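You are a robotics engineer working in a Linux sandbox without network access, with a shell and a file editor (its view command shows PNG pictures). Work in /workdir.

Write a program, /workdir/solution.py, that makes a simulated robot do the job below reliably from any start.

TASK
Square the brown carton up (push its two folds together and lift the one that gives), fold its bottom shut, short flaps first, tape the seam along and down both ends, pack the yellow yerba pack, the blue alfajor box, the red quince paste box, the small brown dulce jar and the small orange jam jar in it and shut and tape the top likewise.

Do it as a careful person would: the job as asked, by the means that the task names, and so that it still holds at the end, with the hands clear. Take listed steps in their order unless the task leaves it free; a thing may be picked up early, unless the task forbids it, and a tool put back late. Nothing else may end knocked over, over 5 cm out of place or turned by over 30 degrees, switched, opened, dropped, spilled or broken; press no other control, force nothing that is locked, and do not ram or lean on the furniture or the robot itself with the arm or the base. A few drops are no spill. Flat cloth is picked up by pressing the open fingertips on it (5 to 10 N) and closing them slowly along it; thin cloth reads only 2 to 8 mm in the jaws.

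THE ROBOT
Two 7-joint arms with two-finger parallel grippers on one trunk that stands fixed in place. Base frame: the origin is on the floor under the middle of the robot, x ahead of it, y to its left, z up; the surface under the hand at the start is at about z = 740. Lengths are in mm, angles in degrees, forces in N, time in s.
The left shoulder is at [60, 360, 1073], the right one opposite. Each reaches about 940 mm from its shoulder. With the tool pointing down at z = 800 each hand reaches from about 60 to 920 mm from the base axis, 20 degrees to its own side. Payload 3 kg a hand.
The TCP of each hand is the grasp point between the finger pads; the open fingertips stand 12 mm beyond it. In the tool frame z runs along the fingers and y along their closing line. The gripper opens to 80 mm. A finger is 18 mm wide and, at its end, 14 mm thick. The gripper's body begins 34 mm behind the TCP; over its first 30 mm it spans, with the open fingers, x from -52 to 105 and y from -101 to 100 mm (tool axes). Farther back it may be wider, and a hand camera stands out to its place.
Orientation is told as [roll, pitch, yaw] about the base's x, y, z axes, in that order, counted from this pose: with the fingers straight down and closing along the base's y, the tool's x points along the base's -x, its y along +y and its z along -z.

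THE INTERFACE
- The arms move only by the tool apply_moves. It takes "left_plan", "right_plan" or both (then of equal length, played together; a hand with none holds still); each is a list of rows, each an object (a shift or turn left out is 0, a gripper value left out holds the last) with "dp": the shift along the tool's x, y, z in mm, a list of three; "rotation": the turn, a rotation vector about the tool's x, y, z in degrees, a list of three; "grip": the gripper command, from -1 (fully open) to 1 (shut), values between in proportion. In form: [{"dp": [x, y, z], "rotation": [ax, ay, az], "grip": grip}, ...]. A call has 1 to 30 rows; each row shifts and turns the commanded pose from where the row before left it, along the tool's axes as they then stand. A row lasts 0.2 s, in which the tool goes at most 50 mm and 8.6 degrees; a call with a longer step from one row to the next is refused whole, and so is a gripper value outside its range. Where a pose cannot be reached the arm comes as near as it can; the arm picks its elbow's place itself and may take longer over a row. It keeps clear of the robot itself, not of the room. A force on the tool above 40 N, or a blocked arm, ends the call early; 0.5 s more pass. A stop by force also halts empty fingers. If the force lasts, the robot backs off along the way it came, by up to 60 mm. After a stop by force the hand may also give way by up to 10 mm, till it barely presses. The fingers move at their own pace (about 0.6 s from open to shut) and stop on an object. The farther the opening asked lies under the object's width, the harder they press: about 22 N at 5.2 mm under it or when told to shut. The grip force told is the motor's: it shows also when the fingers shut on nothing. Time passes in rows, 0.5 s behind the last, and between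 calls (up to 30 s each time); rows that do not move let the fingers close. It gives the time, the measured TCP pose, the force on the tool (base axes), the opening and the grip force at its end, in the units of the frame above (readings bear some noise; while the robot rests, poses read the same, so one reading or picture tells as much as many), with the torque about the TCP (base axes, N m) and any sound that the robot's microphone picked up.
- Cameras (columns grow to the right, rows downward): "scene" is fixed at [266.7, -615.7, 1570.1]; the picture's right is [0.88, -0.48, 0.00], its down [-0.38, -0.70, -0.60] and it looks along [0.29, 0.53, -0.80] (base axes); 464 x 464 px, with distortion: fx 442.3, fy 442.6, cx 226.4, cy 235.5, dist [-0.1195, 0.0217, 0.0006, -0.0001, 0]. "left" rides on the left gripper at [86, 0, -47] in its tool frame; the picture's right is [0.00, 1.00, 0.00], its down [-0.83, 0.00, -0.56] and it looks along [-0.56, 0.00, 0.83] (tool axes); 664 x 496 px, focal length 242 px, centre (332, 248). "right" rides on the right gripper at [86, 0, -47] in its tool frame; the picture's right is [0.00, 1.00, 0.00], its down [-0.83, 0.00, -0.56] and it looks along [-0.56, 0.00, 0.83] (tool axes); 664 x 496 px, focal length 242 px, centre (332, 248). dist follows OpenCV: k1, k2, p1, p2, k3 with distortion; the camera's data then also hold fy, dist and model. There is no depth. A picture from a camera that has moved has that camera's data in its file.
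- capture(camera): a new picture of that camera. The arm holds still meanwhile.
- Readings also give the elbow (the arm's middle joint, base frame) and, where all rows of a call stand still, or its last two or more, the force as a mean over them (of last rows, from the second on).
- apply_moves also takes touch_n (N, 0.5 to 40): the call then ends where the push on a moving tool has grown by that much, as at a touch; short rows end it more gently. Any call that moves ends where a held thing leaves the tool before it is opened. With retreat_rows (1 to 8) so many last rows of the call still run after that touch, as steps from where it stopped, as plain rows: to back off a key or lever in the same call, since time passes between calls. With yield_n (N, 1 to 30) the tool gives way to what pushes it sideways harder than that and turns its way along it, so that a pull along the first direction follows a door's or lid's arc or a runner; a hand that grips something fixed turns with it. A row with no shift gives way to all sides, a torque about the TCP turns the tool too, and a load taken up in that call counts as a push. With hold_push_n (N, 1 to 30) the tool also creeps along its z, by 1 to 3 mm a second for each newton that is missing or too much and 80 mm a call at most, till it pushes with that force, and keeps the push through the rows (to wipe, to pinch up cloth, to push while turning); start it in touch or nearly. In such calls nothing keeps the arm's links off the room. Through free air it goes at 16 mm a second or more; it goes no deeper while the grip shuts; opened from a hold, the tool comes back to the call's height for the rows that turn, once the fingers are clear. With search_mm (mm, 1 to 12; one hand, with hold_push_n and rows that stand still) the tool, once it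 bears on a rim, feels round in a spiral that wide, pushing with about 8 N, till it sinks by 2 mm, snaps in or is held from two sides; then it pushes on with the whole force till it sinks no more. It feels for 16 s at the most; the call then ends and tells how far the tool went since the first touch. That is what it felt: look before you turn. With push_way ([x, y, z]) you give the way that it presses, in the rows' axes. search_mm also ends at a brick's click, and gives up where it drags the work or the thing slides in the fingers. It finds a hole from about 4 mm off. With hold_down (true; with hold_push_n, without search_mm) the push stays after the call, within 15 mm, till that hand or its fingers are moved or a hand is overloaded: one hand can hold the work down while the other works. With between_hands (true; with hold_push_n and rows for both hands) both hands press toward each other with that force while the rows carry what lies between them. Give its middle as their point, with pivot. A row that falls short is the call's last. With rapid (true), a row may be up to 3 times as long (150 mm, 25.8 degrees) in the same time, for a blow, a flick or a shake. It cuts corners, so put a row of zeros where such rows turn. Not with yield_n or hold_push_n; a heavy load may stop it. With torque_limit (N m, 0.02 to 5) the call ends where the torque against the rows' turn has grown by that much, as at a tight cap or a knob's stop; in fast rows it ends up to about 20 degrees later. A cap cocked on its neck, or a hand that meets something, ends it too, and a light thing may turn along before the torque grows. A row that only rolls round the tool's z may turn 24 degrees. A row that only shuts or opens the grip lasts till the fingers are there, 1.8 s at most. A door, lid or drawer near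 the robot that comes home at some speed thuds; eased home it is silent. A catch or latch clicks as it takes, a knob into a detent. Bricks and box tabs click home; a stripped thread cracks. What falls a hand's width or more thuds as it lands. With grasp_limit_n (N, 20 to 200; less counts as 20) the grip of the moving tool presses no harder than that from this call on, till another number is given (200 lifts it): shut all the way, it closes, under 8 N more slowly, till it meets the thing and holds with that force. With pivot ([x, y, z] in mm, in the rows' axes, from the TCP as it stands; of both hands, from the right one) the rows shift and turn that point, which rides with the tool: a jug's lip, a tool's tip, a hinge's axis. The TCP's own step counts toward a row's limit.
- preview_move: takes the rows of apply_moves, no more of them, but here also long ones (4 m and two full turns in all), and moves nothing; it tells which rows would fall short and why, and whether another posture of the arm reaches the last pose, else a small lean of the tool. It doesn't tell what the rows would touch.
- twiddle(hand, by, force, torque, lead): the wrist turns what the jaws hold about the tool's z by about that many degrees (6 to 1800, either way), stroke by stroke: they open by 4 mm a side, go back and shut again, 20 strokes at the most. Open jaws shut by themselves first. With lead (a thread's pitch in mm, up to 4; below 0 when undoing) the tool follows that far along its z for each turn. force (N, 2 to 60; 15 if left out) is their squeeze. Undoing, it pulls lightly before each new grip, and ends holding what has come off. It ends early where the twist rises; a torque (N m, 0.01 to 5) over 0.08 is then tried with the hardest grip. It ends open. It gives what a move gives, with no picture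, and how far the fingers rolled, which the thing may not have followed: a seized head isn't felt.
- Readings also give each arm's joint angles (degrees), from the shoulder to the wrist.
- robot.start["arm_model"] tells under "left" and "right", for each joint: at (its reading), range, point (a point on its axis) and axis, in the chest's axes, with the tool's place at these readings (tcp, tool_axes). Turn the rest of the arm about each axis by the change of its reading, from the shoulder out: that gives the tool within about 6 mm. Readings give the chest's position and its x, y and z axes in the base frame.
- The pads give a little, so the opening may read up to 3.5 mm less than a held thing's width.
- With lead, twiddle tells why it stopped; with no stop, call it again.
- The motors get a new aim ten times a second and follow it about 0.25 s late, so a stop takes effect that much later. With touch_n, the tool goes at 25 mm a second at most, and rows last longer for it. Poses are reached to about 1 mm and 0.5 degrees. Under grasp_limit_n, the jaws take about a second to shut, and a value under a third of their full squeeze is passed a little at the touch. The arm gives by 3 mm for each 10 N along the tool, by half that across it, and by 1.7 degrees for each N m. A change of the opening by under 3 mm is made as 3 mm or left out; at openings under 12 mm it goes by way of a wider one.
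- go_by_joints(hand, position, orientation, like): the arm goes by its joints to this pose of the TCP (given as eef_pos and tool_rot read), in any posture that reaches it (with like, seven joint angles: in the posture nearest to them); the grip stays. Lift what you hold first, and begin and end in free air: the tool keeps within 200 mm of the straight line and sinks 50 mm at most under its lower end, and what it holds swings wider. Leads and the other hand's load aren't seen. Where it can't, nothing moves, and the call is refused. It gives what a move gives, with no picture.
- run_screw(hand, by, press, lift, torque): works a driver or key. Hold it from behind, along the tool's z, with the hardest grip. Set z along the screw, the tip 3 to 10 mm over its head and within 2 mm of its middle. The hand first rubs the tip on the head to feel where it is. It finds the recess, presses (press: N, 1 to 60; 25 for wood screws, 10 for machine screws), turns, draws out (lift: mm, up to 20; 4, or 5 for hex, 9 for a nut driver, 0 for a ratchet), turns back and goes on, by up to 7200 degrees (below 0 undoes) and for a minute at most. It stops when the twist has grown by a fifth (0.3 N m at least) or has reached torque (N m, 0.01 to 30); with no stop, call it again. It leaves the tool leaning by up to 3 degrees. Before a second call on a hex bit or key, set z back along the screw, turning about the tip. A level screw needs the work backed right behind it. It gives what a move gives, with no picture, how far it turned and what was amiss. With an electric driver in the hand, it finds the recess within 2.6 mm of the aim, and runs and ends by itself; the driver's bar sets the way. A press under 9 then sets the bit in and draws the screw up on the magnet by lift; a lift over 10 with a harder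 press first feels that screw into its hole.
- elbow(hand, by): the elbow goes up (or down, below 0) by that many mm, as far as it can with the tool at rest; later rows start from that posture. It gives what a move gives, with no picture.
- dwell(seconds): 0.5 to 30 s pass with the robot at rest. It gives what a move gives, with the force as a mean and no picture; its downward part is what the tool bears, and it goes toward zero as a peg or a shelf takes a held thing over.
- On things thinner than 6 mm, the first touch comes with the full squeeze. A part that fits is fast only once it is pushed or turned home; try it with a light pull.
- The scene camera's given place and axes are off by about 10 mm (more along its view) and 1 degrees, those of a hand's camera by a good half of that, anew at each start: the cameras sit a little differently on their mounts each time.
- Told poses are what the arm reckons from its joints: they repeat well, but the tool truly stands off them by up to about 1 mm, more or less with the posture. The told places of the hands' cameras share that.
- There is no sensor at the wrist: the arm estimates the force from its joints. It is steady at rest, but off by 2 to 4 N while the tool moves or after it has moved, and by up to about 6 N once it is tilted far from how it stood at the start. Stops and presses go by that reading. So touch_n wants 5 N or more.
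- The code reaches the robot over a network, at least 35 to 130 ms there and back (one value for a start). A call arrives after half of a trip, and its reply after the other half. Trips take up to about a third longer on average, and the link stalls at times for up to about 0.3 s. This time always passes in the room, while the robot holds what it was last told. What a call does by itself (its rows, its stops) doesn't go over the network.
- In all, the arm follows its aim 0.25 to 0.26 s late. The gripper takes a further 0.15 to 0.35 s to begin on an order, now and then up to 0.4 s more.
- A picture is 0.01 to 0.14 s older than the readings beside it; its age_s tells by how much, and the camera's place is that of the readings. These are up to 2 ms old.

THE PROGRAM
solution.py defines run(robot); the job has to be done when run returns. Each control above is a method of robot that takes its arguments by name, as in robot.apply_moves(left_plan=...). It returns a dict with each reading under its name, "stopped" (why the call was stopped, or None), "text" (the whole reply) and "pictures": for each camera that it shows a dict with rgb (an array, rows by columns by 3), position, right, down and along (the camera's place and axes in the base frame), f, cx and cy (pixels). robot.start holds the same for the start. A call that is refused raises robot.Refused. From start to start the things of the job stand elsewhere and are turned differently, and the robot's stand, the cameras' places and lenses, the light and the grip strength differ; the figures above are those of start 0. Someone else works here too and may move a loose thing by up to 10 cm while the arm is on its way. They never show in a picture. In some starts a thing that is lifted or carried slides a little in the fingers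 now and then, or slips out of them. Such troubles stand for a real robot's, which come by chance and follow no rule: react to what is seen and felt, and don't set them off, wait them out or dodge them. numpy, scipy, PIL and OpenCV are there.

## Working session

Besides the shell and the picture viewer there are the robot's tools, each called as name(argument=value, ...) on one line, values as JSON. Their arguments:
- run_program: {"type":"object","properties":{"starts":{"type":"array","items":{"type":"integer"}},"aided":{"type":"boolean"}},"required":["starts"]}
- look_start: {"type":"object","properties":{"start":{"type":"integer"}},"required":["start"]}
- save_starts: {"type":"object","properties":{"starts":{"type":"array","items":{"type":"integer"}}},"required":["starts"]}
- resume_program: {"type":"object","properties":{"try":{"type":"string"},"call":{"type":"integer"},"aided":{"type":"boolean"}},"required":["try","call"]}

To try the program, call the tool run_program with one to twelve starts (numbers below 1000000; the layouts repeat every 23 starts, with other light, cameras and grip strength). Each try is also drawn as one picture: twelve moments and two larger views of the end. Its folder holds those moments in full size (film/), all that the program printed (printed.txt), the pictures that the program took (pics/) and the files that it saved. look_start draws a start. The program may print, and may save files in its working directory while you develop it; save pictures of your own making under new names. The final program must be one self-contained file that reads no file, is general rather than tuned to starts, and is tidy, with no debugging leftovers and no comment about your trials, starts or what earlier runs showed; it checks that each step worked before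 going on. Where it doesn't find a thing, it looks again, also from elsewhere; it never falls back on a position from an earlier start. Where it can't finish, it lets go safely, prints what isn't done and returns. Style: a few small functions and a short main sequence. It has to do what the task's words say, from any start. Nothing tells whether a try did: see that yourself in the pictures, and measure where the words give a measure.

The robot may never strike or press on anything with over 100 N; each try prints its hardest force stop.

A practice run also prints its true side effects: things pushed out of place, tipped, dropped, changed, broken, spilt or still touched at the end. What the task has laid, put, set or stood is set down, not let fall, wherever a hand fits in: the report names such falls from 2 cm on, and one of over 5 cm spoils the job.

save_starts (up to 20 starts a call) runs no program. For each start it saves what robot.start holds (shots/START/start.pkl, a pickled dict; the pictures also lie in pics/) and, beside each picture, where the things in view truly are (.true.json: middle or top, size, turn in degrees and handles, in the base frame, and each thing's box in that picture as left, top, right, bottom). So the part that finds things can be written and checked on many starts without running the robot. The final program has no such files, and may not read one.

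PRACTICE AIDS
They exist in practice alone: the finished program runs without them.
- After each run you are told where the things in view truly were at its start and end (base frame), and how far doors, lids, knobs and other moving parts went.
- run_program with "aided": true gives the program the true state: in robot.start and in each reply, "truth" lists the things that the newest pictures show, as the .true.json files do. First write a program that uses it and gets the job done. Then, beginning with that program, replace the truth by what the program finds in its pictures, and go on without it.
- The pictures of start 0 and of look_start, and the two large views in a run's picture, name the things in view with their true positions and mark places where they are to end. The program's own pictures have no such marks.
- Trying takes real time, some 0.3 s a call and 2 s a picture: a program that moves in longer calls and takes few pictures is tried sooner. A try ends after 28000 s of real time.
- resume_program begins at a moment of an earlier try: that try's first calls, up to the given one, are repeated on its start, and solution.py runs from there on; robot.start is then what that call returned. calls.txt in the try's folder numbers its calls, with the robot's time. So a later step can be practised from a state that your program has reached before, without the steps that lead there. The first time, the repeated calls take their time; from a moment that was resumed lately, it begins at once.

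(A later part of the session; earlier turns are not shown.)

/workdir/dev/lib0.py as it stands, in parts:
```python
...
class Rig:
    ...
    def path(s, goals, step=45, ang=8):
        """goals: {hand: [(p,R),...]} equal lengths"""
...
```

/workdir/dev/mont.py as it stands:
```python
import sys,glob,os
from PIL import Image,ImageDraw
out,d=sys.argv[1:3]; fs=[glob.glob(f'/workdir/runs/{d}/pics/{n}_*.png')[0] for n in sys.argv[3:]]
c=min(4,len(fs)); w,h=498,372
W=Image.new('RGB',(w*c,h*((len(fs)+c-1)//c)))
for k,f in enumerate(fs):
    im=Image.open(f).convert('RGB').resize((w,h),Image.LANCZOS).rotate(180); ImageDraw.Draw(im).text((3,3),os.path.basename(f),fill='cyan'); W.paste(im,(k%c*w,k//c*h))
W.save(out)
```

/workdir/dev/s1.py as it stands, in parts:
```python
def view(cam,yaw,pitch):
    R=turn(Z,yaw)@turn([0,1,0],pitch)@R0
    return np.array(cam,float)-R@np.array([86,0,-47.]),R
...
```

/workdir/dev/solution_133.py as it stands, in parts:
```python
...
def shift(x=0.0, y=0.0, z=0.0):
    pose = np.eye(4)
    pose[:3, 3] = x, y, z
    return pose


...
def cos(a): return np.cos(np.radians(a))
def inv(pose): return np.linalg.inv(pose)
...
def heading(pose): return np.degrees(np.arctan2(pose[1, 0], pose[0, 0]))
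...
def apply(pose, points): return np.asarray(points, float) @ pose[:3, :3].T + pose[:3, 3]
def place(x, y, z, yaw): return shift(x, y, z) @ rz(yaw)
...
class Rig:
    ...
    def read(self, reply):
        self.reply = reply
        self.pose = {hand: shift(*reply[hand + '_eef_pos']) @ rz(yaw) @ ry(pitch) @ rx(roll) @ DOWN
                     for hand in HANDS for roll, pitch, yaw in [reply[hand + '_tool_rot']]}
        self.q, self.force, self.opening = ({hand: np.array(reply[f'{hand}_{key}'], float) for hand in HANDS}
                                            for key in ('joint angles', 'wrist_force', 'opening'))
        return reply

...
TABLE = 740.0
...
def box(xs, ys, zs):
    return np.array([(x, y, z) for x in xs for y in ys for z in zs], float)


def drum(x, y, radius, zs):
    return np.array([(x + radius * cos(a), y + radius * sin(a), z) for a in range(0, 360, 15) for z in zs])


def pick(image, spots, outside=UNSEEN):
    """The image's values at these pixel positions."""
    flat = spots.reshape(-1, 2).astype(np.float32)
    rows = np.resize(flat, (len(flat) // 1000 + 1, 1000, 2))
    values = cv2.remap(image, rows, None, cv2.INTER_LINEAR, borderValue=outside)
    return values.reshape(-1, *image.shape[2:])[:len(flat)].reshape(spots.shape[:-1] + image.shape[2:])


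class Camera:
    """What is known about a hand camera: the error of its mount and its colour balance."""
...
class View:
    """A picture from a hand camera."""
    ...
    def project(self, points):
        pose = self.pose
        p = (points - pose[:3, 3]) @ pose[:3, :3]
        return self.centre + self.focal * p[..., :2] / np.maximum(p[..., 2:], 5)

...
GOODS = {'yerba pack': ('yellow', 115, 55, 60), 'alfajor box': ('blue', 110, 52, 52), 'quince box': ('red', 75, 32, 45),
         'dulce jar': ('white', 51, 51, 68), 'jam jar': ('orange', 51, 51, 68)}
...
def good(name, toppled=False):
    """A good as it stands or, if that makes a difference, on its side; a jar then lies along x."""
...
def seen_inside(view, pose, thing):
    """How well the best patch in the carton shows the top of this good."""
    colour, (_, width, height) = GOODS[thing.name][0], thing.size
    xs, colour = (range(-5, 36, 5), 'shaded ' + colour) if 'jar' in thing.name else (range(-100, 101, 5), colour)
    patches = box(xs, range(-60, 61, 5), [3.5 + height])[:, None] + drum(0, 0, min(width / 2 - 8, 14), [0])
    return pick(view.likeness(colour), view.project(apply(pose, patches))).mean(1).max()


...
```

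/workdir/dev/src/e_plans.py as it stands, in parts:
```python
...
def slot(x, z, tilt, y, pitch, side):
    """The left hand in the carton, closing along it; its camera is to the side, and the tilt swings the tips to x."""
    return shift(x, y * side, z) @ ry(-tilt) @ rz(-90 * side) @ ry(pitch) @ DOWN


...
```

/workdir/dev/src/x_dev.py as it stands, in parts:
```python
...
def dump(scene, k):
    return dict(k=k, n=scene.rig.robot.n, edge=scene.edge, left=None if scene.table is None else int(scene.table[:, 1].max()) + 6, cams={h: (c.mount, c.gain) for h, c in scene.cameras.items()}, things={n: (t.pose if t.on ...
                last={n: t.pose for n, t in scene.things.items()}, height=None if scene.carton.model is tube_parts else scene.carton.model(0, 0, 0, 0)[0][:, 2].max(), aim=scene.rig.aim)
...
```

```bash
cd /workdir/dev; python3 mont.py /tmp/m.png 133_start7001 521 539 540 554; cat src/b_cam.py
```

```text
# ---------------------------------------------------------------- pictures

TABLE = 740.0
UNSEEN = 0.4                        # the likeness given to what a picture does not show
# hue, saturation and least brightness, once the table's colour is balanced
COLOURS = {'card': (25, 39, 0.39, 1.1, 0.12), 'red': (-15, 14, 0.35, 1.1, 0.12),
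           'orange': (16, 28, 0.55, 1.1, 0.38), 'yellow': (41, 75, 0.45, 1.1, 0.12), 'green': (72, 160, 0.1, 0.6, 0.08),
           'blue': (185, 240, 0.14, 1.1, 0.1), 'white': (-999, 999, -1, 0.225, 0.45), 'pale': (20, 90, -1, 0.6, 0.35),
           'shaded white': (-999, 999, -1, 0.33, 0.2), 'shaded orange': (10, 28, 0.72, 1.1, 0.2),
           'amber': (5, 33, 0.22, 1.1, 0.15)}


def box(xs, ys, zs):
    return np.array([(x, y, z) for x in xs for y in ys for z in zs], float)


def drum(x, y, radius, zs):
    return np.array([(x + radius * cos(a), y + radius * sin(a), z) for a in range(0, 360, 15) for z in zs])


def pick(image, spots, outside=UNSEEN):
    """The image's values at these pixel positions."""
    flat = spots.reshape(-1, 2).astype(np.float32)
    rows = np.resize(flat, (len(flat) // 1000 + 1, 1000, 2))
    values = cv2.remap(image, rows, None, cv2.INTER_LINEAR, borderValue=outside)
    return values.reshape(-1, *image.shape[2:])[:len(flat)].reshape(spots.shape[:-1] + image.shape[2:])


class Camera:
    """What is known about a hand camera: the error of its mount and its colour balance."""

    def __init__(self):
        self.mount, self.gain = np.eye(4), np.ones(3)


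class View:
    """A picture from a hand camera."""

    def __init__(self, camera, picture):
        self.camera, self.rgb = camera, np.asarray(picture['rgb'], np.uint8)
        self.focal, self.centre = picture['f'], np.array([picture['cx'], picture['cy']]) - 0.5
        self.told = shift(*picture['position'])
        self.told[:3, :3] = np.column_stack([picture['right'], picture['down'], picture['along']])
        self.smooth = cv2.GaussianBlur(self.rgb.astype(np.float32) / 255, (0, 0), 0.8)
        self.robot = self.hidden = np.zeros(self.rgb.shape[:2], np.uint8)

    @property
    def pose(self):
        return self.told @ self.camera.mount

    def project(self, points):
        pose = self.pose
        p = (points - pose[:3, 3]) @ pose[:3, :3]
        return self.centre + self.focal * p[..., :2] / np.maximum(p[..., 2:], 5)

    def cover(self, parts):
        """The pixels that these convex parts cover."""
        mask = np.zeros_like(self.hidden)
        for points in parts:
            eighths = (8 * self.project(points)).clip(-1e5, 1e5).astype(np.int32)
            cv2.fillConvexPoly(mask, cv2.convexHull(eighths), 1, shift=3)
        return mask

    def mask_robot(self, parts, spheres):
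        """Marks the pixels that show the robot, which is given as convex parts and balls."""
        self.robot = self.hidden = self.cover(parts)
        for (*centre, radius), depth in zip(spheres, apply(inv(self.pose), spheres[:, :3])[:, 2]):
            if depth > 1.2 * radius:
                size = self.focal * radius * norm(centre - self.pose[:3, 3]) / depth ** 2
                cv2.circle(self.robot, self.project(np.array(centre)).astype(int).tolist(), int(size), 1, -1)

    def likeness(self, colour):
        """How much each pixel has this colour (or one of several), from 0 to 1. Nothing but the tray is green."""
        def margin(name):
            h0, h1, s0, s1, v0 = COLOURS[name]
            return np.minimum.reduce([(hue - h0) / 4, (h1 - hue) / 4, (saturation - s0) / 0.06,
                                      (s1 - saturation) / 0.06, (value - v0) / 0.08])

        balanced = self.smooth * self.camera.gain.astype(np.float32)
        hue, saturation, value = cv2.split(cv2.cvtColor(balanced, cv2.COLOR_RGB2HSV))
        hue = wrap(hue - 120) + 120
        best = np.max([margin(name) for name in colour.split(' or ')], 0)
        best = best if colour == 'green' else np.minimum(best, -margin('green'))
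        return np.where(self.hidden, UNSEEN, np.clip(0.5 + best, 0, 1)).astype(np.float32)

    def features(self):
        """The rays to striking spots, and what each looks like."""
        keys, codes = cv2.SIFT_create(1500, contrastThreshold=0.015, enable_precise_upscale=True).detectAndCompute(
            cv2.cvtColor(self.rgb, cv2.COLOR_RGB2GRAY), 1 - self.hidden)
        spots = (np.array([k.pt for k in keys]) - self.centre) / self.focal
        return np.column_stack([spots, np.ones(len(spots))]), np.sqrt(codes / codes.sum(1, keepdims=True))


def ray_miss(a, rays_a, b, rays_b):
    """By how much (about pixels) the rays of two cameras miss each other."""
    between = inv(a) @ b
    essential = np.cross(between[:3, 3], between[:3, :3].T).T
    line_a, line_b = rays_b @ essential.T, rays_a @ essential
    return 240 * dot(rays_a, line_a) / np.hypot(norm(line_a[..., :2]), norm(line_b[..., :2]))


def calibrate(views, cameras):
    """Finds how the cameras really sit, from spots that the views share, and balances their colours on the table."""
    def residuals(x):
        for camera, error in zip(cameras, x.reshape(-1, 6)):
            camera.mount = shift(*error[:3]) @ spin(error[3:] / 10)
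        return np.concatenate([ray_miss(a.pose, p, b.pose, q) for a, p, b, q in matches] + [x / 15])

    found, x = [view.features() for view in views], np.zeros(6 * len(cameras))
    for gate, scale in ((14, 2), (4, 0.7), (1.5, 0.4)):
        matches = []
        for i, j in zip(*np.triu_indices(len(views), 1)):
            (p, codes_p), (q, codes_q) = found[i], found[j]
            unlike = np.sqrt(np.maximum(2 - 2 * codes_p @ codes_q.T, 0))
            unlike[np.abs(ray_miss(views[i].pose, p[:, None], views[j].pose, q[None])) > gate] = 2
            best, (first, second) = unlike.argmin(1), np.partition(unlike, 1, 1)[:, :2].T
            good = (first < 0.45) & (first < 0.75 * second) & (unlike.argmin(0)[best] == np.arange(len(p)))
            matches.append((views[i], p[good], views[j], q[best[good]]))
        x = least_squares(residuals, x, loss='cauchy', f_scale=scale).x
    residuals(x)
    top = box(range(300, 1000, 10), range(-750, 350, 10), [TABLE])
    for camera in cameras:
        rgb = np.vstack([pick(view.smooth, view.project(top), 0) for view in views if view.camera is camera])
        rgb = rgb[(rgb.min(1) > 0.25) & (rgb.max(1) < 0.94)]
        tint = rgb / rgb[:, 1:2]
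        camera.gain = [1.1, 1, 0.8] / np.median(tint[(np.abs(tint - np.median(tint, 0)) < 0.06).all(1)], 0)


def table_edge(views, frame):
    """How far along the frame's x the table begins."""
    lines = apply(frame, box(range(0, 480, 2), range(-500, 500, 20), [0])).reshape(240, -1, 3)
    pale = sum(pick(view.likeness('pale'), view.project(lines)) for view in views).mean(1)
    return 6 + 2 * int(np.argmax(pale[6:] - pale[:-6]))


def search(views, maps, parts, starts):
    """The place (x, y, yaw) near one of the starts where the parts cover most of their colour, and their rims least."""
    def merit(places):
        turned = (points[:, 0] + 1j * points[:, 1]) * np.exp(1j * np.radians(places[..., 2:]))
        turned += places[..., :1] + 1j * places[..., 1:2]
        placed = np.stack(np.broadcast_arrays(turned.real, turned.imag, points[:, 2] + TABLE), -1)
        return sum(pick(likeness, view.project(placed)) for view, likeness in zip(views, maps)) @ weights

    rng, inner, outer = np.random.default_rng(0), [], []
    for points in parts:
        middle, (a, b) = points.mean(0), rng.choice(points, (2, 120 // len(parts)))
        inner += list(middle + 0.9 * (a + (b - a) * rng.random((len(a), 1)) - middle))
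        upper = points[points[:, 2] >= middle[2]]
        outer += list(upper + 9 * unit((upper - middle) * [1, 1, 0]))
    points = np.array(inner + outer)
    weights = np.array([1 / len(inner)] * len(inner) + [-0.3 / len(outer)] * len(outer))
    best = starts[np.argsort(-merit(starts))[:24]]
    for size in 0.7 ** np.arange(9):
        options = best[:, None] + size * rng.normal(0, (25, 25, 15), (len(best), 24, 3)) * (np.arange(24) > 0)[:, None]
        best = options[np.arange(len(best)), merit(options).argmax(1)]
    return best[merit(best).argmax()]


def outline(view, likeness, parts, reach):
    """Spots along the parts' outline: their two corners, share and normal, and where the picture has that edge."""
    rows, first = [], 0
    for points in parts:
        uv = view.project(points)
        hull = cv2.convexHull(uv.astype(np.float32), returnPoints=False).ravel()
        for i, j in zip(hull, np.roll(hull, -1)):
            n = min(int(norm(uv[j] - uv[i]) / 5) + 1, 40)
            rows += [(first + i, first + j, (k + 0.5) / n) for k in range(n) if norm(uv[j] - uv[i]) > 0.5]
        first += len(points)
    (i, j), share, corners = np.array(rows)[:, :2].T.astype(int), np.array(rows)[:, 2:], np.vstack(parts)
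    spots = view.project(corners[i] + (corners[j] - corners[i]) * share)
    normal = unit(view.project(corners[j]) - view.project(corners[i]))[:, ::-1] * [1, -1]
    steps = np.arange(-reach - 2, reach + 2.1, 0.25)
    line = spots[:, None] + steps[:, None] * normal[:, None]
    free = (pick(view.cover(parts), spots + 3 * normal, 1) == 0) & (pick(view.hidden, line, 1).max(1) == 0)
    colour, rgb = pick(likeness, line), pick(view.smooth, line)
    drop = colour[:, :-16] - colour[:, 16:]
    best = (drop * norm(rgb[:, 11:-5] - rgb[:, 5:-11])).argmax(1)
    offset = np.where(drop[np.arange(len(best)), best] > 0.35, steps[best + 8], np.nan)
    return [a[free] for a in (i, j, share, normal, dot(spots, normal) + offset)]


def fit(views, maps, model, state):
    """Fits a model's place (x, y, yaw) and shape to its outline. Also gives the share of the outline that agrees."""
    def parts(x): return [apply(place(*x[:2], TABLE, x[2]), points) for points in model(*x[3:])]

    def misses(x):
        corners = np.vstack(parts(x))
        return np.concatenate([dot(view.project(corners[i] + (corners[j] - corners[i]) * share), normal) - edge
                               for view, (i, j, share, normal, edge) in zip(views, outlines)])

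    for reach, scale in ((12, 3), (8, 1.5), (4, 0.8), (3, 0.6)):
        outlines, start = [outline(view, likeness, parts(state), reach) for view, likeness in zip(views, maps)], state
        state = least_squares(lambda x: np.append(np.nan_to_num(misses(x)), (x - start) / 8), start,
                              loss='cauchy', f_scale=scale).x
    return state, (np.abs(misses(state)) < 2).sum() / max(len(misses(state)), 30)


def unfold(views, maps, model, pose, shape):
    """The angles of a model's hinged parts at which it covers most of its colour."""
    def merit(angles):
        parts = [apply(pose, points) for points in model(*angles)]
        return sum((likeness[view.cover(parts) > 0] - 0.5).sum() for view, likeness in zip(views, maps))

    for k in range(len(shape)):
        options = [np.array(shape) + change * np.eye(len(shape))[k] for change in range(-120, 121, 10)]
        shape = max(options, key=lambda angles: merit(angles) - 3 * abs(angles[k] - shape[k]))
    return shape


def likely_places(views, maps, parts, area, yaw, turn):
    """Random places (x, y, yaw) of the area, most of them where the first part's middle shows the colour."""
    rng, middle = np.random.default_rng(0), parts[0].mean(0)
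    points = np.insert(area, 2, TABLE + middle[2], 1)
    chance = sum(pick(likeness, view.project(points)) for view, likeness in zip(views, maps)).astype(float) ** 6
    yaws = yaw + rng.uniform(-turn, turn, 2500)
    spots = rng.choice(area, 2500, p=chance / chance.sum())
    spots = spots - np.outer(cos(yaws), middle[:2]) - np.outer(sin(yaws), [-middle[1], middle[0]])
    return np.column_stack([spots, yaws])


def locate(views, colour, model, guess, shape, area=None, turn=90):
    """Finds a thing near the guessed pose or, given an area's (x, y), anywhere: pose, shape and how well it fits."""
    def better(*fits): return max(fits, key=lambda found: found[1])
    maps, parts, known = [view.likeness(colour) for view in views], model(*shape), [*guess[:2, 3], heading(guess)]
    if area is None:
        options = [search(views, maps, parts, known + np.random.default_rng(0).normal(0, (20, 20, 8), (200, 3))), known]
    else:
        options = [search(views, maps, parts, likely_places(views, maps, parts, area, known[2], turn))]
    state, quality = better(*(fit(views, maps, model, np.append(option, shape)) for option in options))
    if len(shape) and quality < 0.8:
        shape = unfold(views, maps, model, place(*state[:2], TABLE, state[2]), state[3:])
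        state, quality = better((state, quality), fit(views, maps, model, np.append(state[:3], shape)))
    return place(*state[:2], TABLE, state[2]), wrap(state[3:]), quality
```

View /tmp/m.png

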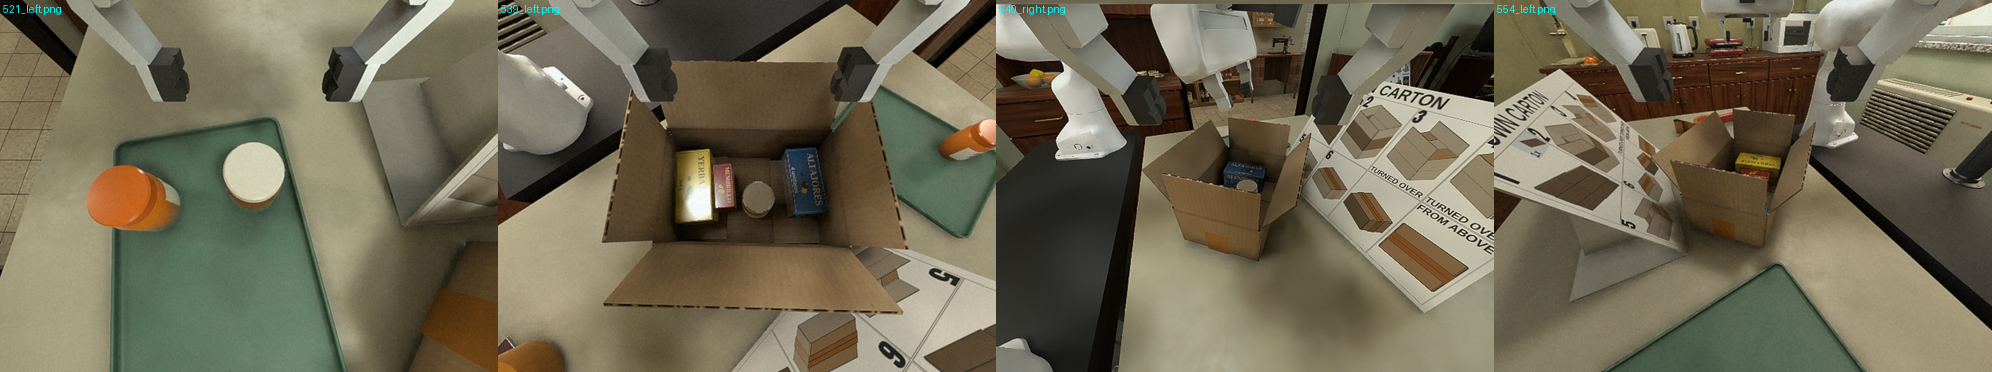

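```bash
cd /workdir/dev; ls -t | head -70 | tr '\n' ' '; echo; grep -l seen_inside *.py | grep -v solution; sed -n 1819,1860p /workdir/solution.py; cat vf.py; ls /workdir/runs | sed 's/_.*//' | sort -n | uniq -c | tail -25 | tr '\n' ' '
```

```text
bak133 solution_133.py pr3.sh pr2.sh bak124 solution_124.py pr.sh bak119 solution_119.py bak113 solution_113.py solution_111.py bak111 mont.py bak109 a.png rp.py cs.py bak103 vf.py mock.py bak095 src fin.sh cmp.py bak094 bak093 fl.py fl2.py exp6.py e6.sh tp.py exp5.py pk.py bak082 t1.py g16.py g15.py g14.py g13.py g12.py g11.py exp4.py bak079 g10.py g9.py v6.py v5.py v4.py g8.py v3.py mk2.sh v2.py v1.py g7.py g3.py sites sites.py layouts.json g5.py g6.py g4.py bak074 c5.py c4.py c3.py c2.py exp3.py c1.py ed.py 
mock.py
v4.py
v5.py
def let_go(scene):
    """Puts back what the hands still hold, and takes them up from the work."""
    rig = scene.rig
    rig.rest(1)
    for hand in HANDS:
        if hand in scene.held and rig.opening[hand] < scene.held[hand][2] - 6:
            release(scene, hand)
        if hand not in scene.held:
            rig.grip([hand], max(rig.opening[hand] + 10, 30))
            rig.nudge(hand, -20 * rig.pose[hand][:3, 2], 10)
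    for hand in HANDS:
        rig.nudge(hand, (0, 0, np.clip(TABLE + 300 - rig.pose[hand][2, 3], 0, 200)), 15)
    for hand in list(scene.held):
        put_back(scene, hand)


def succeeds(scene, name, step, *details):
    """Tries a step up to seven times; after a failure the hands let go and the carton is looked at anew."""
    for attempt in range(7):
        try:
            if attempt:
                let_go(scene)
            if attempt and scene.carton.on_table:
                scene.expect()
            step(scene, *details)
            return True
        except (Trouble, scene.rig.robot.Refused) as trouble:
            print(f'Trying to {name}: {trouble}.')
    return False


def run(robot):
    scene = Scene(Rig(robot))
    for k, step in enumerate(STEPS):
        if not succeeds(scene, *step):
            succeeds(scene, 'let go', let_go)
            print('Not done:', ', '.join(name for name, *_ in STEPS[k:]))
            return
    print('The carton is packed and taped.')
import sys,glob,json,os,numpy as np
from PIL import Image,ImageDraw
ds=sorted(sum([glob.glob(f'/workdir/runs/{p}') for p in sys.argv[2:]],[]))
S=210
W=Image.new('RGB',(S*10,S*((len(ds)+1)//2)))
for k,d in enumerate(ds):
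    P=[(int(os.path.basename(f).split('_')[0]),f.split('_')[-1][:-4],f) for f in glob.glob(d+'/pics/*.png') if 'scene' not in f]
    P.sort(); P=[p for p in P if p[0]>0]; C=[int(l.split()[0]) for l in open(d+'/calls.txt') if 'capture' in l]; assert len(C)==len(P),(len(C),len(P))
    pairs=[i for i in range(len(P)-1) if P[i][1]=='left' and P[i+1][1]=='right' and C[i+1]==C[i]+1]
    inpair=set(pairs)|{i+1 for i in pairs}
    singles=[i for i in range(len(P)) if i not in inpair]
    firstL=[i for i in singles if P[i][1]=='left'][0]
    guns=[i for i in singles if P[i][1]=='right' and i<firstL]
    after=[i for i in pairs if i>guns[-1]]
    b=after[1]
    lastL=[i for i in singles if P[i][1]=='left'][-1]
    pk=[i for i in pairs if i>lastL][0]
    t=pairs[-1]
    for c,i in enumerate((b,b+1,pk,t,t+1)):
        im=Image.open(P[i][2]).convert('RGB'); im=im.crop((142,60,522,440)) if c==2 else im.crop((182,110,482,410))
        im=im.resize((S,S),Image.LANCZOS)
        if c!=2: im=im.rotate(180)
        if c==0: ImageDraw.Draw(im).text((3,3),d.split('start')[-1],fill='cyan')
        W.paste(im,(((k%2)*5+c)*S,(k//2)*S))
W.save(sys.argv[1])
      3 109      12 110      11 111       6 112      12 113      11 114       1 115       1 116       1 117       1 118      12 119       1 120       1 121       1 122       1 123      12 124       1 125       1 126       1 127       1 128       1 129       1 130       1 131       1 132      12 133 
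```

```bash
cd /workdir/dev; cat src/d_scene.py; sed -n 525,560p /workdir/runs/133_start7001/calls.txt | cut -c1-150
```

```text
# ---------------------------------------------------------------- knowing where things are

# places of the left and the right camera for looking round: x, y, z, yaw and pitch of the hand
LOOKOUTS = [((400, 200, 1250, 0, 15), (400, -300, 1250, 0, 15)),
            ((580, 20, 1200, 70, 0), (560, -600, 1200, 90, 10)),
            ((580, 200, 1170, 0, 15), (500, -600, 1170, 0, 15)),
            ((600, 400, 1200, -90, 10), (540, -130, 1200, -70, 0)),
            ((520, 100, 1180, -40, -10), (520, -400, 1180, 10, -12)),
            ((380, 180, 1130, -30, -10), (380, -330, 1130, 20, -10))]


class Scene:
    """The robot's idea of the table and of what is on it."""

    def __init__(self, rig):
        self.rig, self.cameras = rig, {hand: Camera() for hand in HANDS}
        self.things = {thing.name: thing for thing in inventory()}
        self.carton, self.gun = self.things['carton'], self.things['tape gun']
        self.edge, self.top = 250, TABLE + 220      # until it is surveyed, the table counts as full
        self.table = None                           # points all over its top
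        self.begun = set()                          # the goods whose packing has been tried
        self.held = {}                              # hand: the thing, the hand's poses at and over it, and its width

    def others(self, *left_out):
        return [thing for thing in self.things.values() if thing.on_table and thing not in left_out]

    def blocks(self, *left_out, table=True):
        top = [block(np.eye(4), (self.edge, 1400), (-1100, 600), (600, self.top))]
        return top * table + [block(*extent) for thing in self.others(*left_out) for extent in thing.boxes()]

    def look(self, hand):
        """A picture from a hand's camera, with its own fingers and the other arm masked."""
        rig, other = self.rig, other_hand(hand)
        view = View(self.cameras[hand], rig.robot.capture(camera=hand)['pictures'][hand])
        gap = rig.opening[hand] / 2
        own = [np.vstack([box((-11, 11), side * (gap + np.array([-3, 17])), [14]),
                          box((-13, 15), side * (gap + np.array([-3, 30])), [-38])]) for side in (-1, 1)]
        centres, radii = balls(other, rig.q[other], rig.load[other])
        view.mask_robot([apply(rig.pose[hand], points) for points in own + [box((-20, 0), (-100, 100), (-36, -34))]],
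                        np.column_stack([centres, radii + 12]))
        return view

    def look_round(self):
        views = []
        for places in LOOKOUTS:
            poses = [place(x, y, z, yaw) @ ry(pitch) @ DOWN @ shift(-86, 0, 47) for x, y, z, yaw, pitch in places]
            self.rig.travel([(40, {hand: [pose] for hand, pose in zip(HANDS, poses)})], self.blocks())
            views += [self.look(hand) for hand in HANDS]
        return views

    def survey(self):
        """Calibrates the cameras, and finds the table's edges and all things."""
        self.rig.grip(HANDS, 80)
        views = self.look_round()
        calibrate(views, list(self.cameras.values()))
        self.edge = 120 + table_edge(views, place(120, -200, TABLE, 0))
        left = 600 - table_edge(views, place(650, 600, TABLE, -90))
        self.table = box(range(self.edge, self.edge + 800, 6), range(left - 1200, left, 6), [TABLE])
        half_hidden = [thing for thing in self.things.values() if not self.recognise(thing, views)]
        for thing in half_hidden:
            self.find(thing, views)
        self.top = TABLE

    def watch(self, thing, hands=HANDS, turn=0):
        """Pictures of a thing from above and from the side of each hand."""
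        x, y, z = thing.middle()
        wide, height, plan = thing is self.carton, max(2 * z - TABLE + 90, TABLE + 320), {}
        for hand in hands:
            yaw = {'left': -110, 'right': 70}[hand] * wide + turn
            poses = [place(x, y, height, yaw + aside) @ shift(-60 - 170 * wide - back) @ ry(-15 * wide) @ DOWN
                     for back in (0, 100) for aside in (0, 20, -20, 40, -40, 60, -60)]
            plan[hand] = [next((pose for pose in poses if margin_of(hand, [pose], self.blocks()) > 12), poses[0])]
        self.approach([(40, plan)], 80)
        return [self.look(hand) for hand in hands]

    def spot(self, thing, views, anywhere):
        """Fits a thing to the views, leaving out what other things hide."""
        for view in views:
            def distance(item): return norm(item.middle() - view.pose[:3, 3])
            screens = [other for other in self.others(thing) if other.middle()[2] > TABLE + 12
                       and (anywhere or distance(other) < distance(thing))]
            corners = [apply(frame, box(*spans)) for other in screens for frame, *spans in other.boxes()]
            view.hidden = view.robot | view.cover(corners)
        area, guess = self.table[:, :2] if anywhere else None, np.eye(4) if thing.pose is None else thing.pose
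        pose, shape, quality = locate(views, thing.colour, thing.model, guess, thing.shape, area, thing.turn)
        doubt = 0 if thing.pose is None else norm((pose - guess)[:2, 3]) / 2500     # things seldom get far
        return pose if thing.turn else shift(*pose[:3, 3]), shape, quality - doubt

    def recognise(self, thing, views):
        """Brings a thing's place and shape up to date, if the views show it well enough. Returns whether they do."""
        found = [] if thing.pose is None else [self.spot(thing, views, False)]
        if not found or found[0][2] < 0.6:
            found.append(self.spot(thing, views, True))
        pose, shape, quality = max(found, key=lambda result: result[2])
        shown = quality > (0.25 if thing.name == 'leaflet' else 0.45)
        if shown:
            thing.pose, thing.shape, thing.on_table = pose, shape, True
        return shown

    def find(self, thing, views=None, hands=HANDS):
        """Recognises a thing, looking again from elsewhere if need be. Returns the views."""
        for turn in (0, 30, -30, None):
            if turn != 0 or not views:
                views = self.look_round() if thing.pose is None or turn is None else self.watch(thing, hands, turn)
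            if self.recognise(thing, views):
                return views
        raise Trouble(f'the {thing.name} is not to be found')

    def identify(self, forms):
        """Looks round for a thing that may have fallen. Returns the form that it has now, and the views."""
        name, views, fits = forms[0].name, self.look_round(), []
        before = self.things[name]
        before.on_table = False
        for view in views:                          # the floor has the colours of the jars and the gun
            view.robot = view.robot | (1 - view.cover([self.table]))
        for form in forms:
            form.pose = before.pose
            fits.append((*self.spot(form, views, True), form))
        pose, _, quality, form = max(fits, key=lambda found: found[2])
        require(quality > 0.3, f'the {name} is not to be found')
        self.things[name], form.pose, form.on_table = form, pose, True
        return form, views

    def expect(self, pose=None, model=None, shape=None):
        """Looks for the carton as a step should have left it. Returns the views."""
        carton = self.carton
        before = carton.pose, carton.model, carton.shape
        after = [old if new is None else new for old, new in zip(before, (pose, model, shape))]
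        carton.pose, carton.model, carton.shape = after
        try:
            return self.find(carton)
        except Trouble:
            carton.pose, carton.model, carton.shape = before
            raise

    def approach(self, strokes, opening, *touched, kept=(), then=()):
        """Takes the hands round everything to where the strokes begin; empty ones are set to the opening."""
        empty = [hand for hand in joined(strokes) if hand not in (*kept, *self.held)]
        if empty:
            self.rig.grip(empty, opening)
        self.rig.travel(strokes, self.blocks(), self.blocks(*touched), kept, then)

    def reach(self, strokes, opening):
        """Approaches the carton, and makes sure that it has not been moved meanwhile."""
        carton, seen = self.carton, self.carton.pose
        self.approach(strokes, opening, carton)
        views = [self.look(hand) for hand in HANDS]
        pose, _, quality = self.spot(carton, views, False)
        if quality < 0.4:
            pose, _, quality = self.spot(carton, views, True)
        if quality > 0.4 and apart(pose, seen) > 12:
            self.find(carton)
            require(apart(carton.pose, seen) < 8, 'the carton has been moved')
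            self.approach(strokes, opening, carton)

    def choose_site(self, places, costs, tasks, spheres, slide=None):
        """The best of the places (x, y, yaw) for tasks in the carton's frame: clear of all things, and in reach."""
        def margins(site):
            if slide is not None:
                way = [blend(self.carton.pose, site, f) for f in np.linspace(0, 1, 9)]
                gaps = [least_gap(swept([pose], slide), things) for pose in way]
                yield 30 + 3 * (min(gaps) - min(gaps[0], 10))
            for k, strokes in enumerate(list(tasks)):       # the task that turned a place down last is tried first
                tasks.insert(0, tasks.pop(k))
                yield 1.5 * best_courses(at(site, strokes), everything)[0] + 3

        things, everything = self.blocks(self.carton, table=False) + BODY[1:], self.blocks(self.carton)
        spheres = np.vstack([spheres] + [swept(poses, HAND_BALLS) for task in tasks for poses in joined(task).values()])
        sites = [place(x, y, TABLE, yaw) for x, y, yaw in places]
        hopes = np.array([min(least_gap(swept([site], spheres), things), 30) for site in sites]) - costs
        best, chosen = -999, None
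        for k in np.argsort(-hopes):
            value = hopes[k]
            for margin in margins(sites[k]) if value > best else ():
                value = min(value, margin - costs[k])
                if value <= best:
                    break
            if value > best:
                best, chosen = value, sites[k]
        return chosen
525 839.5 s go_by_joints
526 841.1 s go_by_joints
527 842.9 s go_by_joints
528 844.4 s go_by_joints
529 846.0 s go_by_joints
530 847.7 s go_by_joints
531 848.5 s apply_moves
532 848.5 s capture
533 848.6 s capture
534 850.1 s go_by_joints
535 851.4 s go_by_joints
536 852.8 s go_by_joints
537 854.4 s go_by_joints
538 855.9 s go_by_joints
539 856.6 s apply_moves
540 856.7 s capture
541 856.8 s capture
542 858.4 s go_by_joints
543 860.0 s go_by_joints
544 861.5 s go_by_joints
545 863.1 s go_by_joints
546 864.6 s go_by_joints
547 866.7 s go_by_joints
548 868.3 s go_by_joints
549 869.1 s apply_moves
550 869.1 s capture
551 869.2 s capture
552 870.6 s go_by_joints
553 871.9 s go_by_joints
554 873.5 s go_by_joints
555 875.0 s go_by_joints
556 876.5 s go_by_joints
557 877.3 s apply_moves
558 877.3 s capture
559 877.4 s capture
560 879.0 s go_by_joints
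```

```bash
cd /workdir/dev; cat v5.py; echo ------; cat v4.py; grep -n "def release" -A16 src/f_steps.py; grep -n "def packing_strokes" -B12 -A28 src/e_plans.py; cat /workdir/runs/133_start7001/pics/539_left.json; nproc
```

```text
from rp import *
COLOURS['grey']=(-999,999,-1,0.33,0.2)
def seen_inside(view, pose, name):
    colour, length, width, height = GOODS[name]
    xs = range(-100, 101, 5) if length > width else range(-20, 46, 5)
    patches = box(xs, range(-60, 61, 5), [3.5 + height])[:, None] + drum(0, 0, min(width / 2 - 8, 14), [0])
    return pick(view.likeness({'white':'grey'}.get(colour,colour)), view.project(apply(pose, patches))).mean(1).max()
N=list(GOODS); res={n:{0:[],1:[]} for n in N}
for d in sorted(glob.glob('/workdir/runs/07[68]_*')):
    try:
      for r in records(os.path.basename(d),['carton']):
        if r['height']!=101 or r['anywhere'] or len(r['views'])!=2: continue
        sc,V=setup(r); P=sc.carton.pose; cam=apply(inv(P),V[0].pose[:3,3])
        if abs(cam[0])>25 or abs(cam[1])>130 or not 270<cam[2]<360: continue
        for n in N:
            t=r['truth'].get(TRUE[n]); inside=not sc.things[n].on_table
            res[n][int(inside)].append((round(float(seen_inside(V[0],P,n)),2),d[-11:]+':'+V[0].file[-12:-9]))
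    except Exception as e: print(d,repr(e)[:60])
for n in N: print(n,len(res[n][0]),'out',sorted(res[n][0])[::-1][:3],len(res[n][1]),'in',sorted(res[n][1])[:5])
------
from rp import *
N=list(GOODS); res={n:{0:[],1:[]} for n in N}
for d in sorted(glob.glob('/workdir/runs/07[68]_*')):
    try:
      for r in records(os.path.basename(d),['carton']):
        if r['height']!=101 or r['anywhere'] or len(r['views'])!=2: continue
        sc,V=setup(r); P=sc.carton.pose; cam=apply(inv(P),V[0].pose[:3,3])
        if abs(cam[0])>25 or abs(cam[1])>130 or not 270<cam[2]<360: continue
        for n in N:
            t=r['truth'].get(TRUE[n]); inside=not sc.things[n].on_table
            res[n][int(inside)].append((round(float(seen_inside(V[0],P,n)),2),d[-11:]+':'+V[0].file[-12:-9]))
    except Exception as e: print(d,repr(e)[:60])
for n in N: print(n,len(res[n][0]),'out',sorted(res[n][0])[::-1][:3],len(res[n][1]),'in',sorted(res[n][1])[:5])
188:def release(scene, hand):
189-    rig = scene.rig
190-    rig.grip([hand], rig.opening[hand] + (10 if hand == 'left' else 35))
191-    scene.held.pop(hand)[0].left_at, rig.load[hand] = rig.pose[hand], ()
192-
193-
194-def put_back(scene, hand):
195-    """Sets the held thing down at its home."""
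196-    rig, (thing, poses, width) = scene.rig, scene.held[hand]
197-    *way, grasp = thing.home @ poses[::-1]
198-    rig.travel([(20, {hand: [*way, grasp]})], scene.blocks())
199-    rig.move({hand: way[1:]}, 8)
200-    rig.feel({hand: [raised(grasp, 22)]}, 8)
201-    rig.move({hand: [raised(grasp, -8)]}, 4, touch_n=6)
202-    rig.grip([hand], rig.opening[hand] + 10)
203-    rig.grip([hand], 0, 20)                     # straightens what has twisted in the fingers
204-    require(rig.opening[hand] > width - 6, f'the {thing.name} is not back in its place')
250-           'jam jar': ((12, 0), ((-44, -8, -1), (-44, -16, -1)), (), 0)}
251-# the holds for pushing the alfajor box, by side; it may creep sideways on an inner flap's edge, so it gets several
252-ALFAJOR_PUSHES = {-1: ((2, 17, -1), (-16, 8, -1), (-38, -8, -1)), 1: ((-16, 8, 1), (2, 17, 1))}
253-GRIP_DEPTH = 5
254-LIFT = shift(-20, 10, 110)          # up from the tray, and a little towards the left shoulder
255-
256-
257-def slot(x, z, tilt, y, pitch, side):
258-    """The left hand in the carton, closing along it; its camera is to the side, and the tilt swings the tips to x."""
259-    return shift(x, y * side, z) @ ry(-tilt) @ rz(-90 * side) @ ry(pitch) @ DOWN
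260-
261-
262:def packing_strokes(thing, hold):
263-    """A good goes into the carton and down to its floor; the hand leaves it, and rises to where it can look in."""
264-    (x, tilt), (_, width, height) = PACKING[thing.name][0], thing.size
265-    z = 3.5 + (height - GRIP_DEPTH) * cos(tilt) + width / 2 * abs(sin(tilt))
266-    entry = [(0, 120, 0)] if tilt else [(0, 145, 0), (x, 125, 0)]   # the hand's body is between the short flaps by then
267-    return [(20, {'left': [slot(*station, *hold) for station in [(0, 290, 0), *entry, (x, z + 14, tilt)]]}),
268-            (3, {'left': [slot(x, z - 4, tilt, *hold)]}),
269-            (15, {'left': [slot(x, z, tilt, *hold) @ shift(0, 0, -25), slot(x / 2, height + 40, 0, *hold)]}),
270-            (30, {'left': [slot(0, 120, 0, *hold), slot(0, 270, 0, 0, 18, hold[2])]})]
271-
272-
273-def shoving_strokes(name, hold):
274-    """The strokes of each push."""
275-    behind, against = PACKING[name][2]
276-    first, *others = ALFAJOR_PUSHES[hold[2]] if name == 'alfajor box' else [hold]
277-    way = [slot(*station, *first) for station in ((behind[0], GOODS[name][3] + 30, behind[2]), behind, against)]
278-    return [[(10, {'left': way[:2]}), (5, {'left': way[2:]})],
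279-            *([(8, {'left': [slot(*against, *lane)]})] for lane in others)]
280-
281-
282-# the hand leans against a jar's axis, so that it is clear of the table both while the jar lies and while it stands;
283-# with the last grasps it is not, and can only turn the lying jar round
284-NECK_GRASPS = [(shift(0, 0, TRAY_FLOOR + 55) @ ry(-lean) @ rz(camera) @ DOWN, lean < 80) for lean, camera in (
285-    (45, 0), (35, 0), (60, 180), (70, 180), (78, 180), (90, 0), (110, 0), (115, 180))]
286-
287-
288-def righting_poses(start, grasp):
289-    near = start @ grasp @ shift(0, 0, -60)
290-    return [raised(near, 70), near, start @ grasp, raised(start @ grasp, 110)]
{"position": [496.1, -173.7, 1080.6], "right": [-0.6306, -0.7761, -0.0047], "down": [-0.7463, 0.6047, 0.278], "along": [-0.2129, 0.1788, -0.9605], "f": 241.5, "cx": 332.0, "cy": 248.0, "age_s": 0.027}2
```

```bash
cd /workdir/dev; grep -n "^PACKING" -A6 src/e_plans.py; cat > lid.py <<'EOF'
import glob,json,os,sys,pickle
exec(open('/workdir/dev/solution_133.py').read())
from PIL import Image
def load(f,cam):
    j=json.load(open(f[:-4]+'.json')); j['rgb']=np.array(Image.open(f).convert('RGB')); return View(cam,j)
CAM=shift(86,0,-47); CAM[:3,:3]=np.column_stack([[0,1,0],[-0.83,0,-0.56],[-0.56,0,0.83]])
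out=[]
for d in sorted(glob.glob('/workdir/runs/1[013][0-9]_*')+glob.glob('/workdir/runs/124_*')+glob.glob('/workdir/runs/09[4-9]_*')):
    F=sorted(glob.glob(d+'/pics/*_left.png'),key=lambda f:int(os.path.basename(f).split('_')[0]))[1:]
    if len(F)<20: continue
    cam=Camera(); V=[load(f,cam) for f in F[:6]]
    top = box(range(300, 1000, 10), range(-750, 350, 10), [TABLE])
    rgb = np.vstack([pick(view.smooth, view.project(top), 0) for view in V])
    rgb = rgb[(rgb.min(1) > 0.25) & (rgb.max(1) < 0.94)]; tint = rgb / rgb[:, 1:2]
    cam.gain = [1.1, 1, 0.8] / np.median(tint[(np.abs(tint - np.median(tint, 0)) < 0.06).all(1)], 0)
    rows=[]
    for f in F[6:]:
        j=json.load(open(f[:-4]+'.json'))
        if abs(j['position'][2]-1081)>12 or abs(j['along'][2]+0.961)>0.012: continue
        v=load(f,cam)
        ps=[v.told@inv(slot(0,270,0,0,18,s)@CAM) for s in (-1,1)]
        p=max(ps,key=lambda p:cos(heading(p)-35)); p=place(*p[:2,3],TABLE,heading(p))
        rows.append((f,p,cam.gain))
    out.append((d,rows))
pickle.dump(out,open('/tmp/lid.pkl','wb'))
print(len(out),[len(r) for d,r in out])
EOF
time python3 lid.py
```

```text
246:PACKING = {'yerba pack': ((-38, -22), BOX_HOLDS, ((0, 46, 0), (-12, 46, -8)), 80),
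247-           'alfajor box': ((24, 10), ((-16, 8, -1), *BOX_HOLDS), ((-24, 51, -10), (14, 56, 0)), 64),
248-           'quince box': ((-24, -10), BOX_HOLDS, ((10, 41, 0), (-12, 41, 0)), 0),
249-           'dulce jar': ((12, 0), ((15, 18, -1), (-15, 6, 1)), (), 0),
250-           'jam jar': ((12, 0), ((-44, -8, -1), (-44, -16, -1)), (), 0)}
251-# the holds for pushing the alfajor box, by side; it may creep sideways on an inner flap's edge, so it gets several
252-ALFAJOR_PUSHES = {-1: ((2, 17, -1), (-16, 8, -1), (-38, -8, -1)), 1: ((-16, 8, 1), (2, 17, 1))}
153 [5, 5, 0, 6, 5, 5, 6, 6, 5, 6, 0, 5, 0, 5, 5, 0, 0, 0, 5, 5, 5, 5, 5, 5, 5, 5, 5, 5, 5, 5, 5, 5, 5, 5, 0, 5, 5, 5, 3, 5, 5, 5, 5, 0, 0, 5, 0, 0, 0, 0, 0, 0, 0, 5, 5, 0, 5, 5, 0, 5, 5, 0, 0, 0, 5, 5, 5, 5, 5, 5, 5, 5, 5, 5, 5, 5, 5, 5, 5, 5, 5, 5, 4, 5, 5, 5, 5, 6, 6, 6, 5, 6, 6, 5, 5, 5, 5, 5, 5, 5, 5, 5, 5, 5, 5, 5, 5, 5, 5, 5, 5, 5, 5, 5, 5, 5, 0, 5, 5, 5, 5, 5, 5, 5, 5, 5, 5, 5, 5, 5, 5, 5, 5, 5, 0, 5, 5, 5, 5, 5, 5, 5, 5, 5, 5, 5, 5, 5, 5, 5, 5, 5, 5]
real	0m33.871s
user	0m25.948s
sys	0m1.140s
```

```bash
cd /workdir/dev; cat > lid2.py <<'EOF'
import glob,json,os,sys,pickle
exec(open('/workdir/dev/solution_133.py').read())
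from PIL import Image
def load(f,gain):
    cam=Camera(); cam.gain=gain
    j=json.load(open(f[:-4]+'.json')); j['rgb']=np.array(Image.open(f).convert('RGB')); return View(cam,j)
data=pickle.load(open('/tmp/lid.pkl','rb'))
N=list(GOODS); res={n:{0:[],1:[]} for n in N}; feat={0:[],1:[]}
for d,rows in data:
    bad='133_start7001' in d
    if len(rows)!=5 and not bad: continue
    for k,(f,p,g) in enumerate(rows):
        v=load(f,g); tag=d.split('/')[-1].replace('start','')+':'+os.path.basename(f)[:3]
        kk=min(k,3) if bad else k
        for i,n in enumerate(N):
            res[n][int(kk>=i)].append((round(float(seen_inside(v,p,good(n))),2),tag))
        hsv=cv2.cvtColor(v.smooth*g.astype(np.float32),cv2.COLOR_RGB2HSV)
        patches = box(range(-5,36,5), range(-60, 61, 5), [71.5])[:, None] + drum(0, 0, 14, [0])
        P=pick(hsv,v.project(apply(p,patches)))
        s=np.percentile(P[...,1],75,axis=1); b=s.argmin()
        wall=pick(hsv,v.project(apply(p,box(range(-100,101,10),(-80,80),(70,80,90)))))
        feat[int(kk>=3)].append((round(float(s[b]),2),round(float(np.median(P[b,:,2])),2),round(float(np.median(wall[:,1])),2),round(float(np.median(wall[:,2])),2),tag))
for n in N: print(n,len(res[n][0]),'out',sorted(res[n][0])[::-1][:4],len(res[n][1]),'in',sorted(res[n][1])[:6])
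print('in',sorted(feat[1])[::-1][:12]); print('out',sorted(feat[0])[:12])
r=lambda t:(round(t[0]/t[2],2),)+t
print('in',sorted(map(r,feat[1]))[::-1][:8]); print('out',sorted(map(r,feat[0]))[:8])
EOF
time python3 lid2.py
```

```text
yerba pack 0 out [] 595 in [(0.73, '108_2016:775'), (0.73, '133_7001:512'), (0.76, '133_7001:539'), (0.77, '108_2016:126'), (0.77, '108_3007:110'), (0.77, '110_4011:563')]
alfajor box 119 out [(0.0, '133_7012:461'), (0.0, '133_7011:442'), (0.0, '133_7010:426'), (0.0, '133_7009:505')] 476 in [(0.91, '110_4002:484'), (0.92, '108_3019:951'), (0.93, '119_6003:531'), (0.93, '124_6019:625'), (0.94, '119_6003:503'), (0.94, '133_7006:513')]
quince box 238 out [(0.08, '114_5015:526'), (0.07, '133_7010:464'), (0.07, '103_2023:496'), (0.07, '094_1016:529')] 357 in [(0.02, '112_4019:503'), (0.89, '094_1022:568'), (0.9, '108_3019:113'), (0.9, '110_4002:513'), (0.91, '110_4011:505'), (0.92, '094_1022:538')]
dulce jar 357 out [(0.55, '102_2011:513'), (0.53, '111_4023:494'), (0.51, '103_2023:523'), (0.49, '094_1016:553')] 238 in [(0.14, '112_4019:528'), (0.23, '133_7001:563'), (0.36, '133_7001:539'), (0.87, '094_1029:609'), (0.87, '103_2018:581'), (0.9, '112_4019:638')]
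jam jar 477 out [(0.09, '119_6003:503'), (0.09, '114_5015:612'), (0.09, '094_1016:495'), (0.08, '119_6003:531')] 118 in [(0.0, '112_4019:638'), (1.0, '094_1014:586'), (1.0, '094_1016:669'), (1.0, '094_1021:568'), (1.0, '094_1022:568'), (1.0, '094_1029:609')]
in [(0.43, 0.4, 0.55, 0.25, '112_4019:528'), (0.36, 0.39, 0.52, 0.28, '133_7001:563'), (0.35, 0.45, 0.5, 0.3, '133_7001:539'), (0.31, 0.48, 0.53, 0.26, '112_4019:638'), (0.31, 0.47, 0.55, 0.23, '103_2018:581'), (0.31, 0.44, 0.5, 0.19, '119_6012:557'), (0.31, 0.42, 0.52, 0.31, '094_1029:609'), (0.3, 0.56, 0.54, 0.22, '108_3007:110'), (0.3, 0.56, 0.52, 0.34, '102_2010:580'), (0.3, 0.55, 0.54, 0.28, '102_2010:609'), (0.3, 0.54, 0.53, 0.19, '108_3007:915'), (0.3, 0.49, 0.52, 0.22, '119_6012:587')]
out [(0.4, 0.45, 0.52, 0.28, '111_4023:494'), (0.4, 0.48, 0.59, 0.27, '111_4023:469'), (0.41, 0.36, 0.55, 0.26, '102_2007:481'), (0.41, 0.37, 0.53, 0.27, '102_2007:508'), (0.41, 0.4, 0.51, 0.35, '113_5012:483'), (0.41, 0.4, 0.55, 0.31, '113_5004:479'), (0.41, 0.41, 0.55, 0.3, '124_6024:507'), (0.41, 0.42, 0.51, 0.27, '133_7006:513'), (0.41, 0.42, 0.51, 0.37, '124_6024:483'), (0.41, 0.42, 0.53, 0.36, '113_5004:453'), (0.41, 0.46, 0.51, 0.26, '111_4023:437'), (0.41, 0.49, 0.53, 0.29, '102_2002:499')]
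in [(0.78, 0.43, 0.4, 0.55, 0.25, '112_4019:528'), (0.7, 0.35, 0.45, 0.5, 0.3, '133_7001:539'), (0.69, 0.36, 0.39, 0.52, 0.28, '133_7001:563'), (0.62, 0.31, 0.44, 0.5, 0.19, '119_6012:557'), (0.6, 0.31, 0.42, 0.52, 0.31, '094_1029:609'), (0.59, 0.3, 0.45, 0.51, 0.21, '133_7009:598'), (0.58, 0.31, 0.48, 0.53, 0.26, '112_4019:638'), (0.58, 0.3, 0.56, 0.52, 0.34, '102_2010:580')]
out [(0.68, 0.4, 0.48, 0.59, 0.27, '111_4023:469'), (0.72, 0.42, 0.33, 0.58, 0.23, '103_2017:660'), (0.73, 0.41, 0.55, 0.56, 0.24, '102_2005:540'), (0.73, 0.43, 0.48, 0.59, 0.23, '094_1016:529'), (0.74, 0.43, 0.46, 0.58, 0.26, '114_5018:467'), (0.74, 0.43, 0.47, 0.58, 0.23, '103_2022:474'), (0.75, 0.41, 0.36, 0.55, 0.26, '102_2007:481'), (0.75, 0.41, 0.4, 0.55, 0.31, '113_5004:479')]
real	0m55.290s
user	0m46.046s
sys	0m9.272s
```

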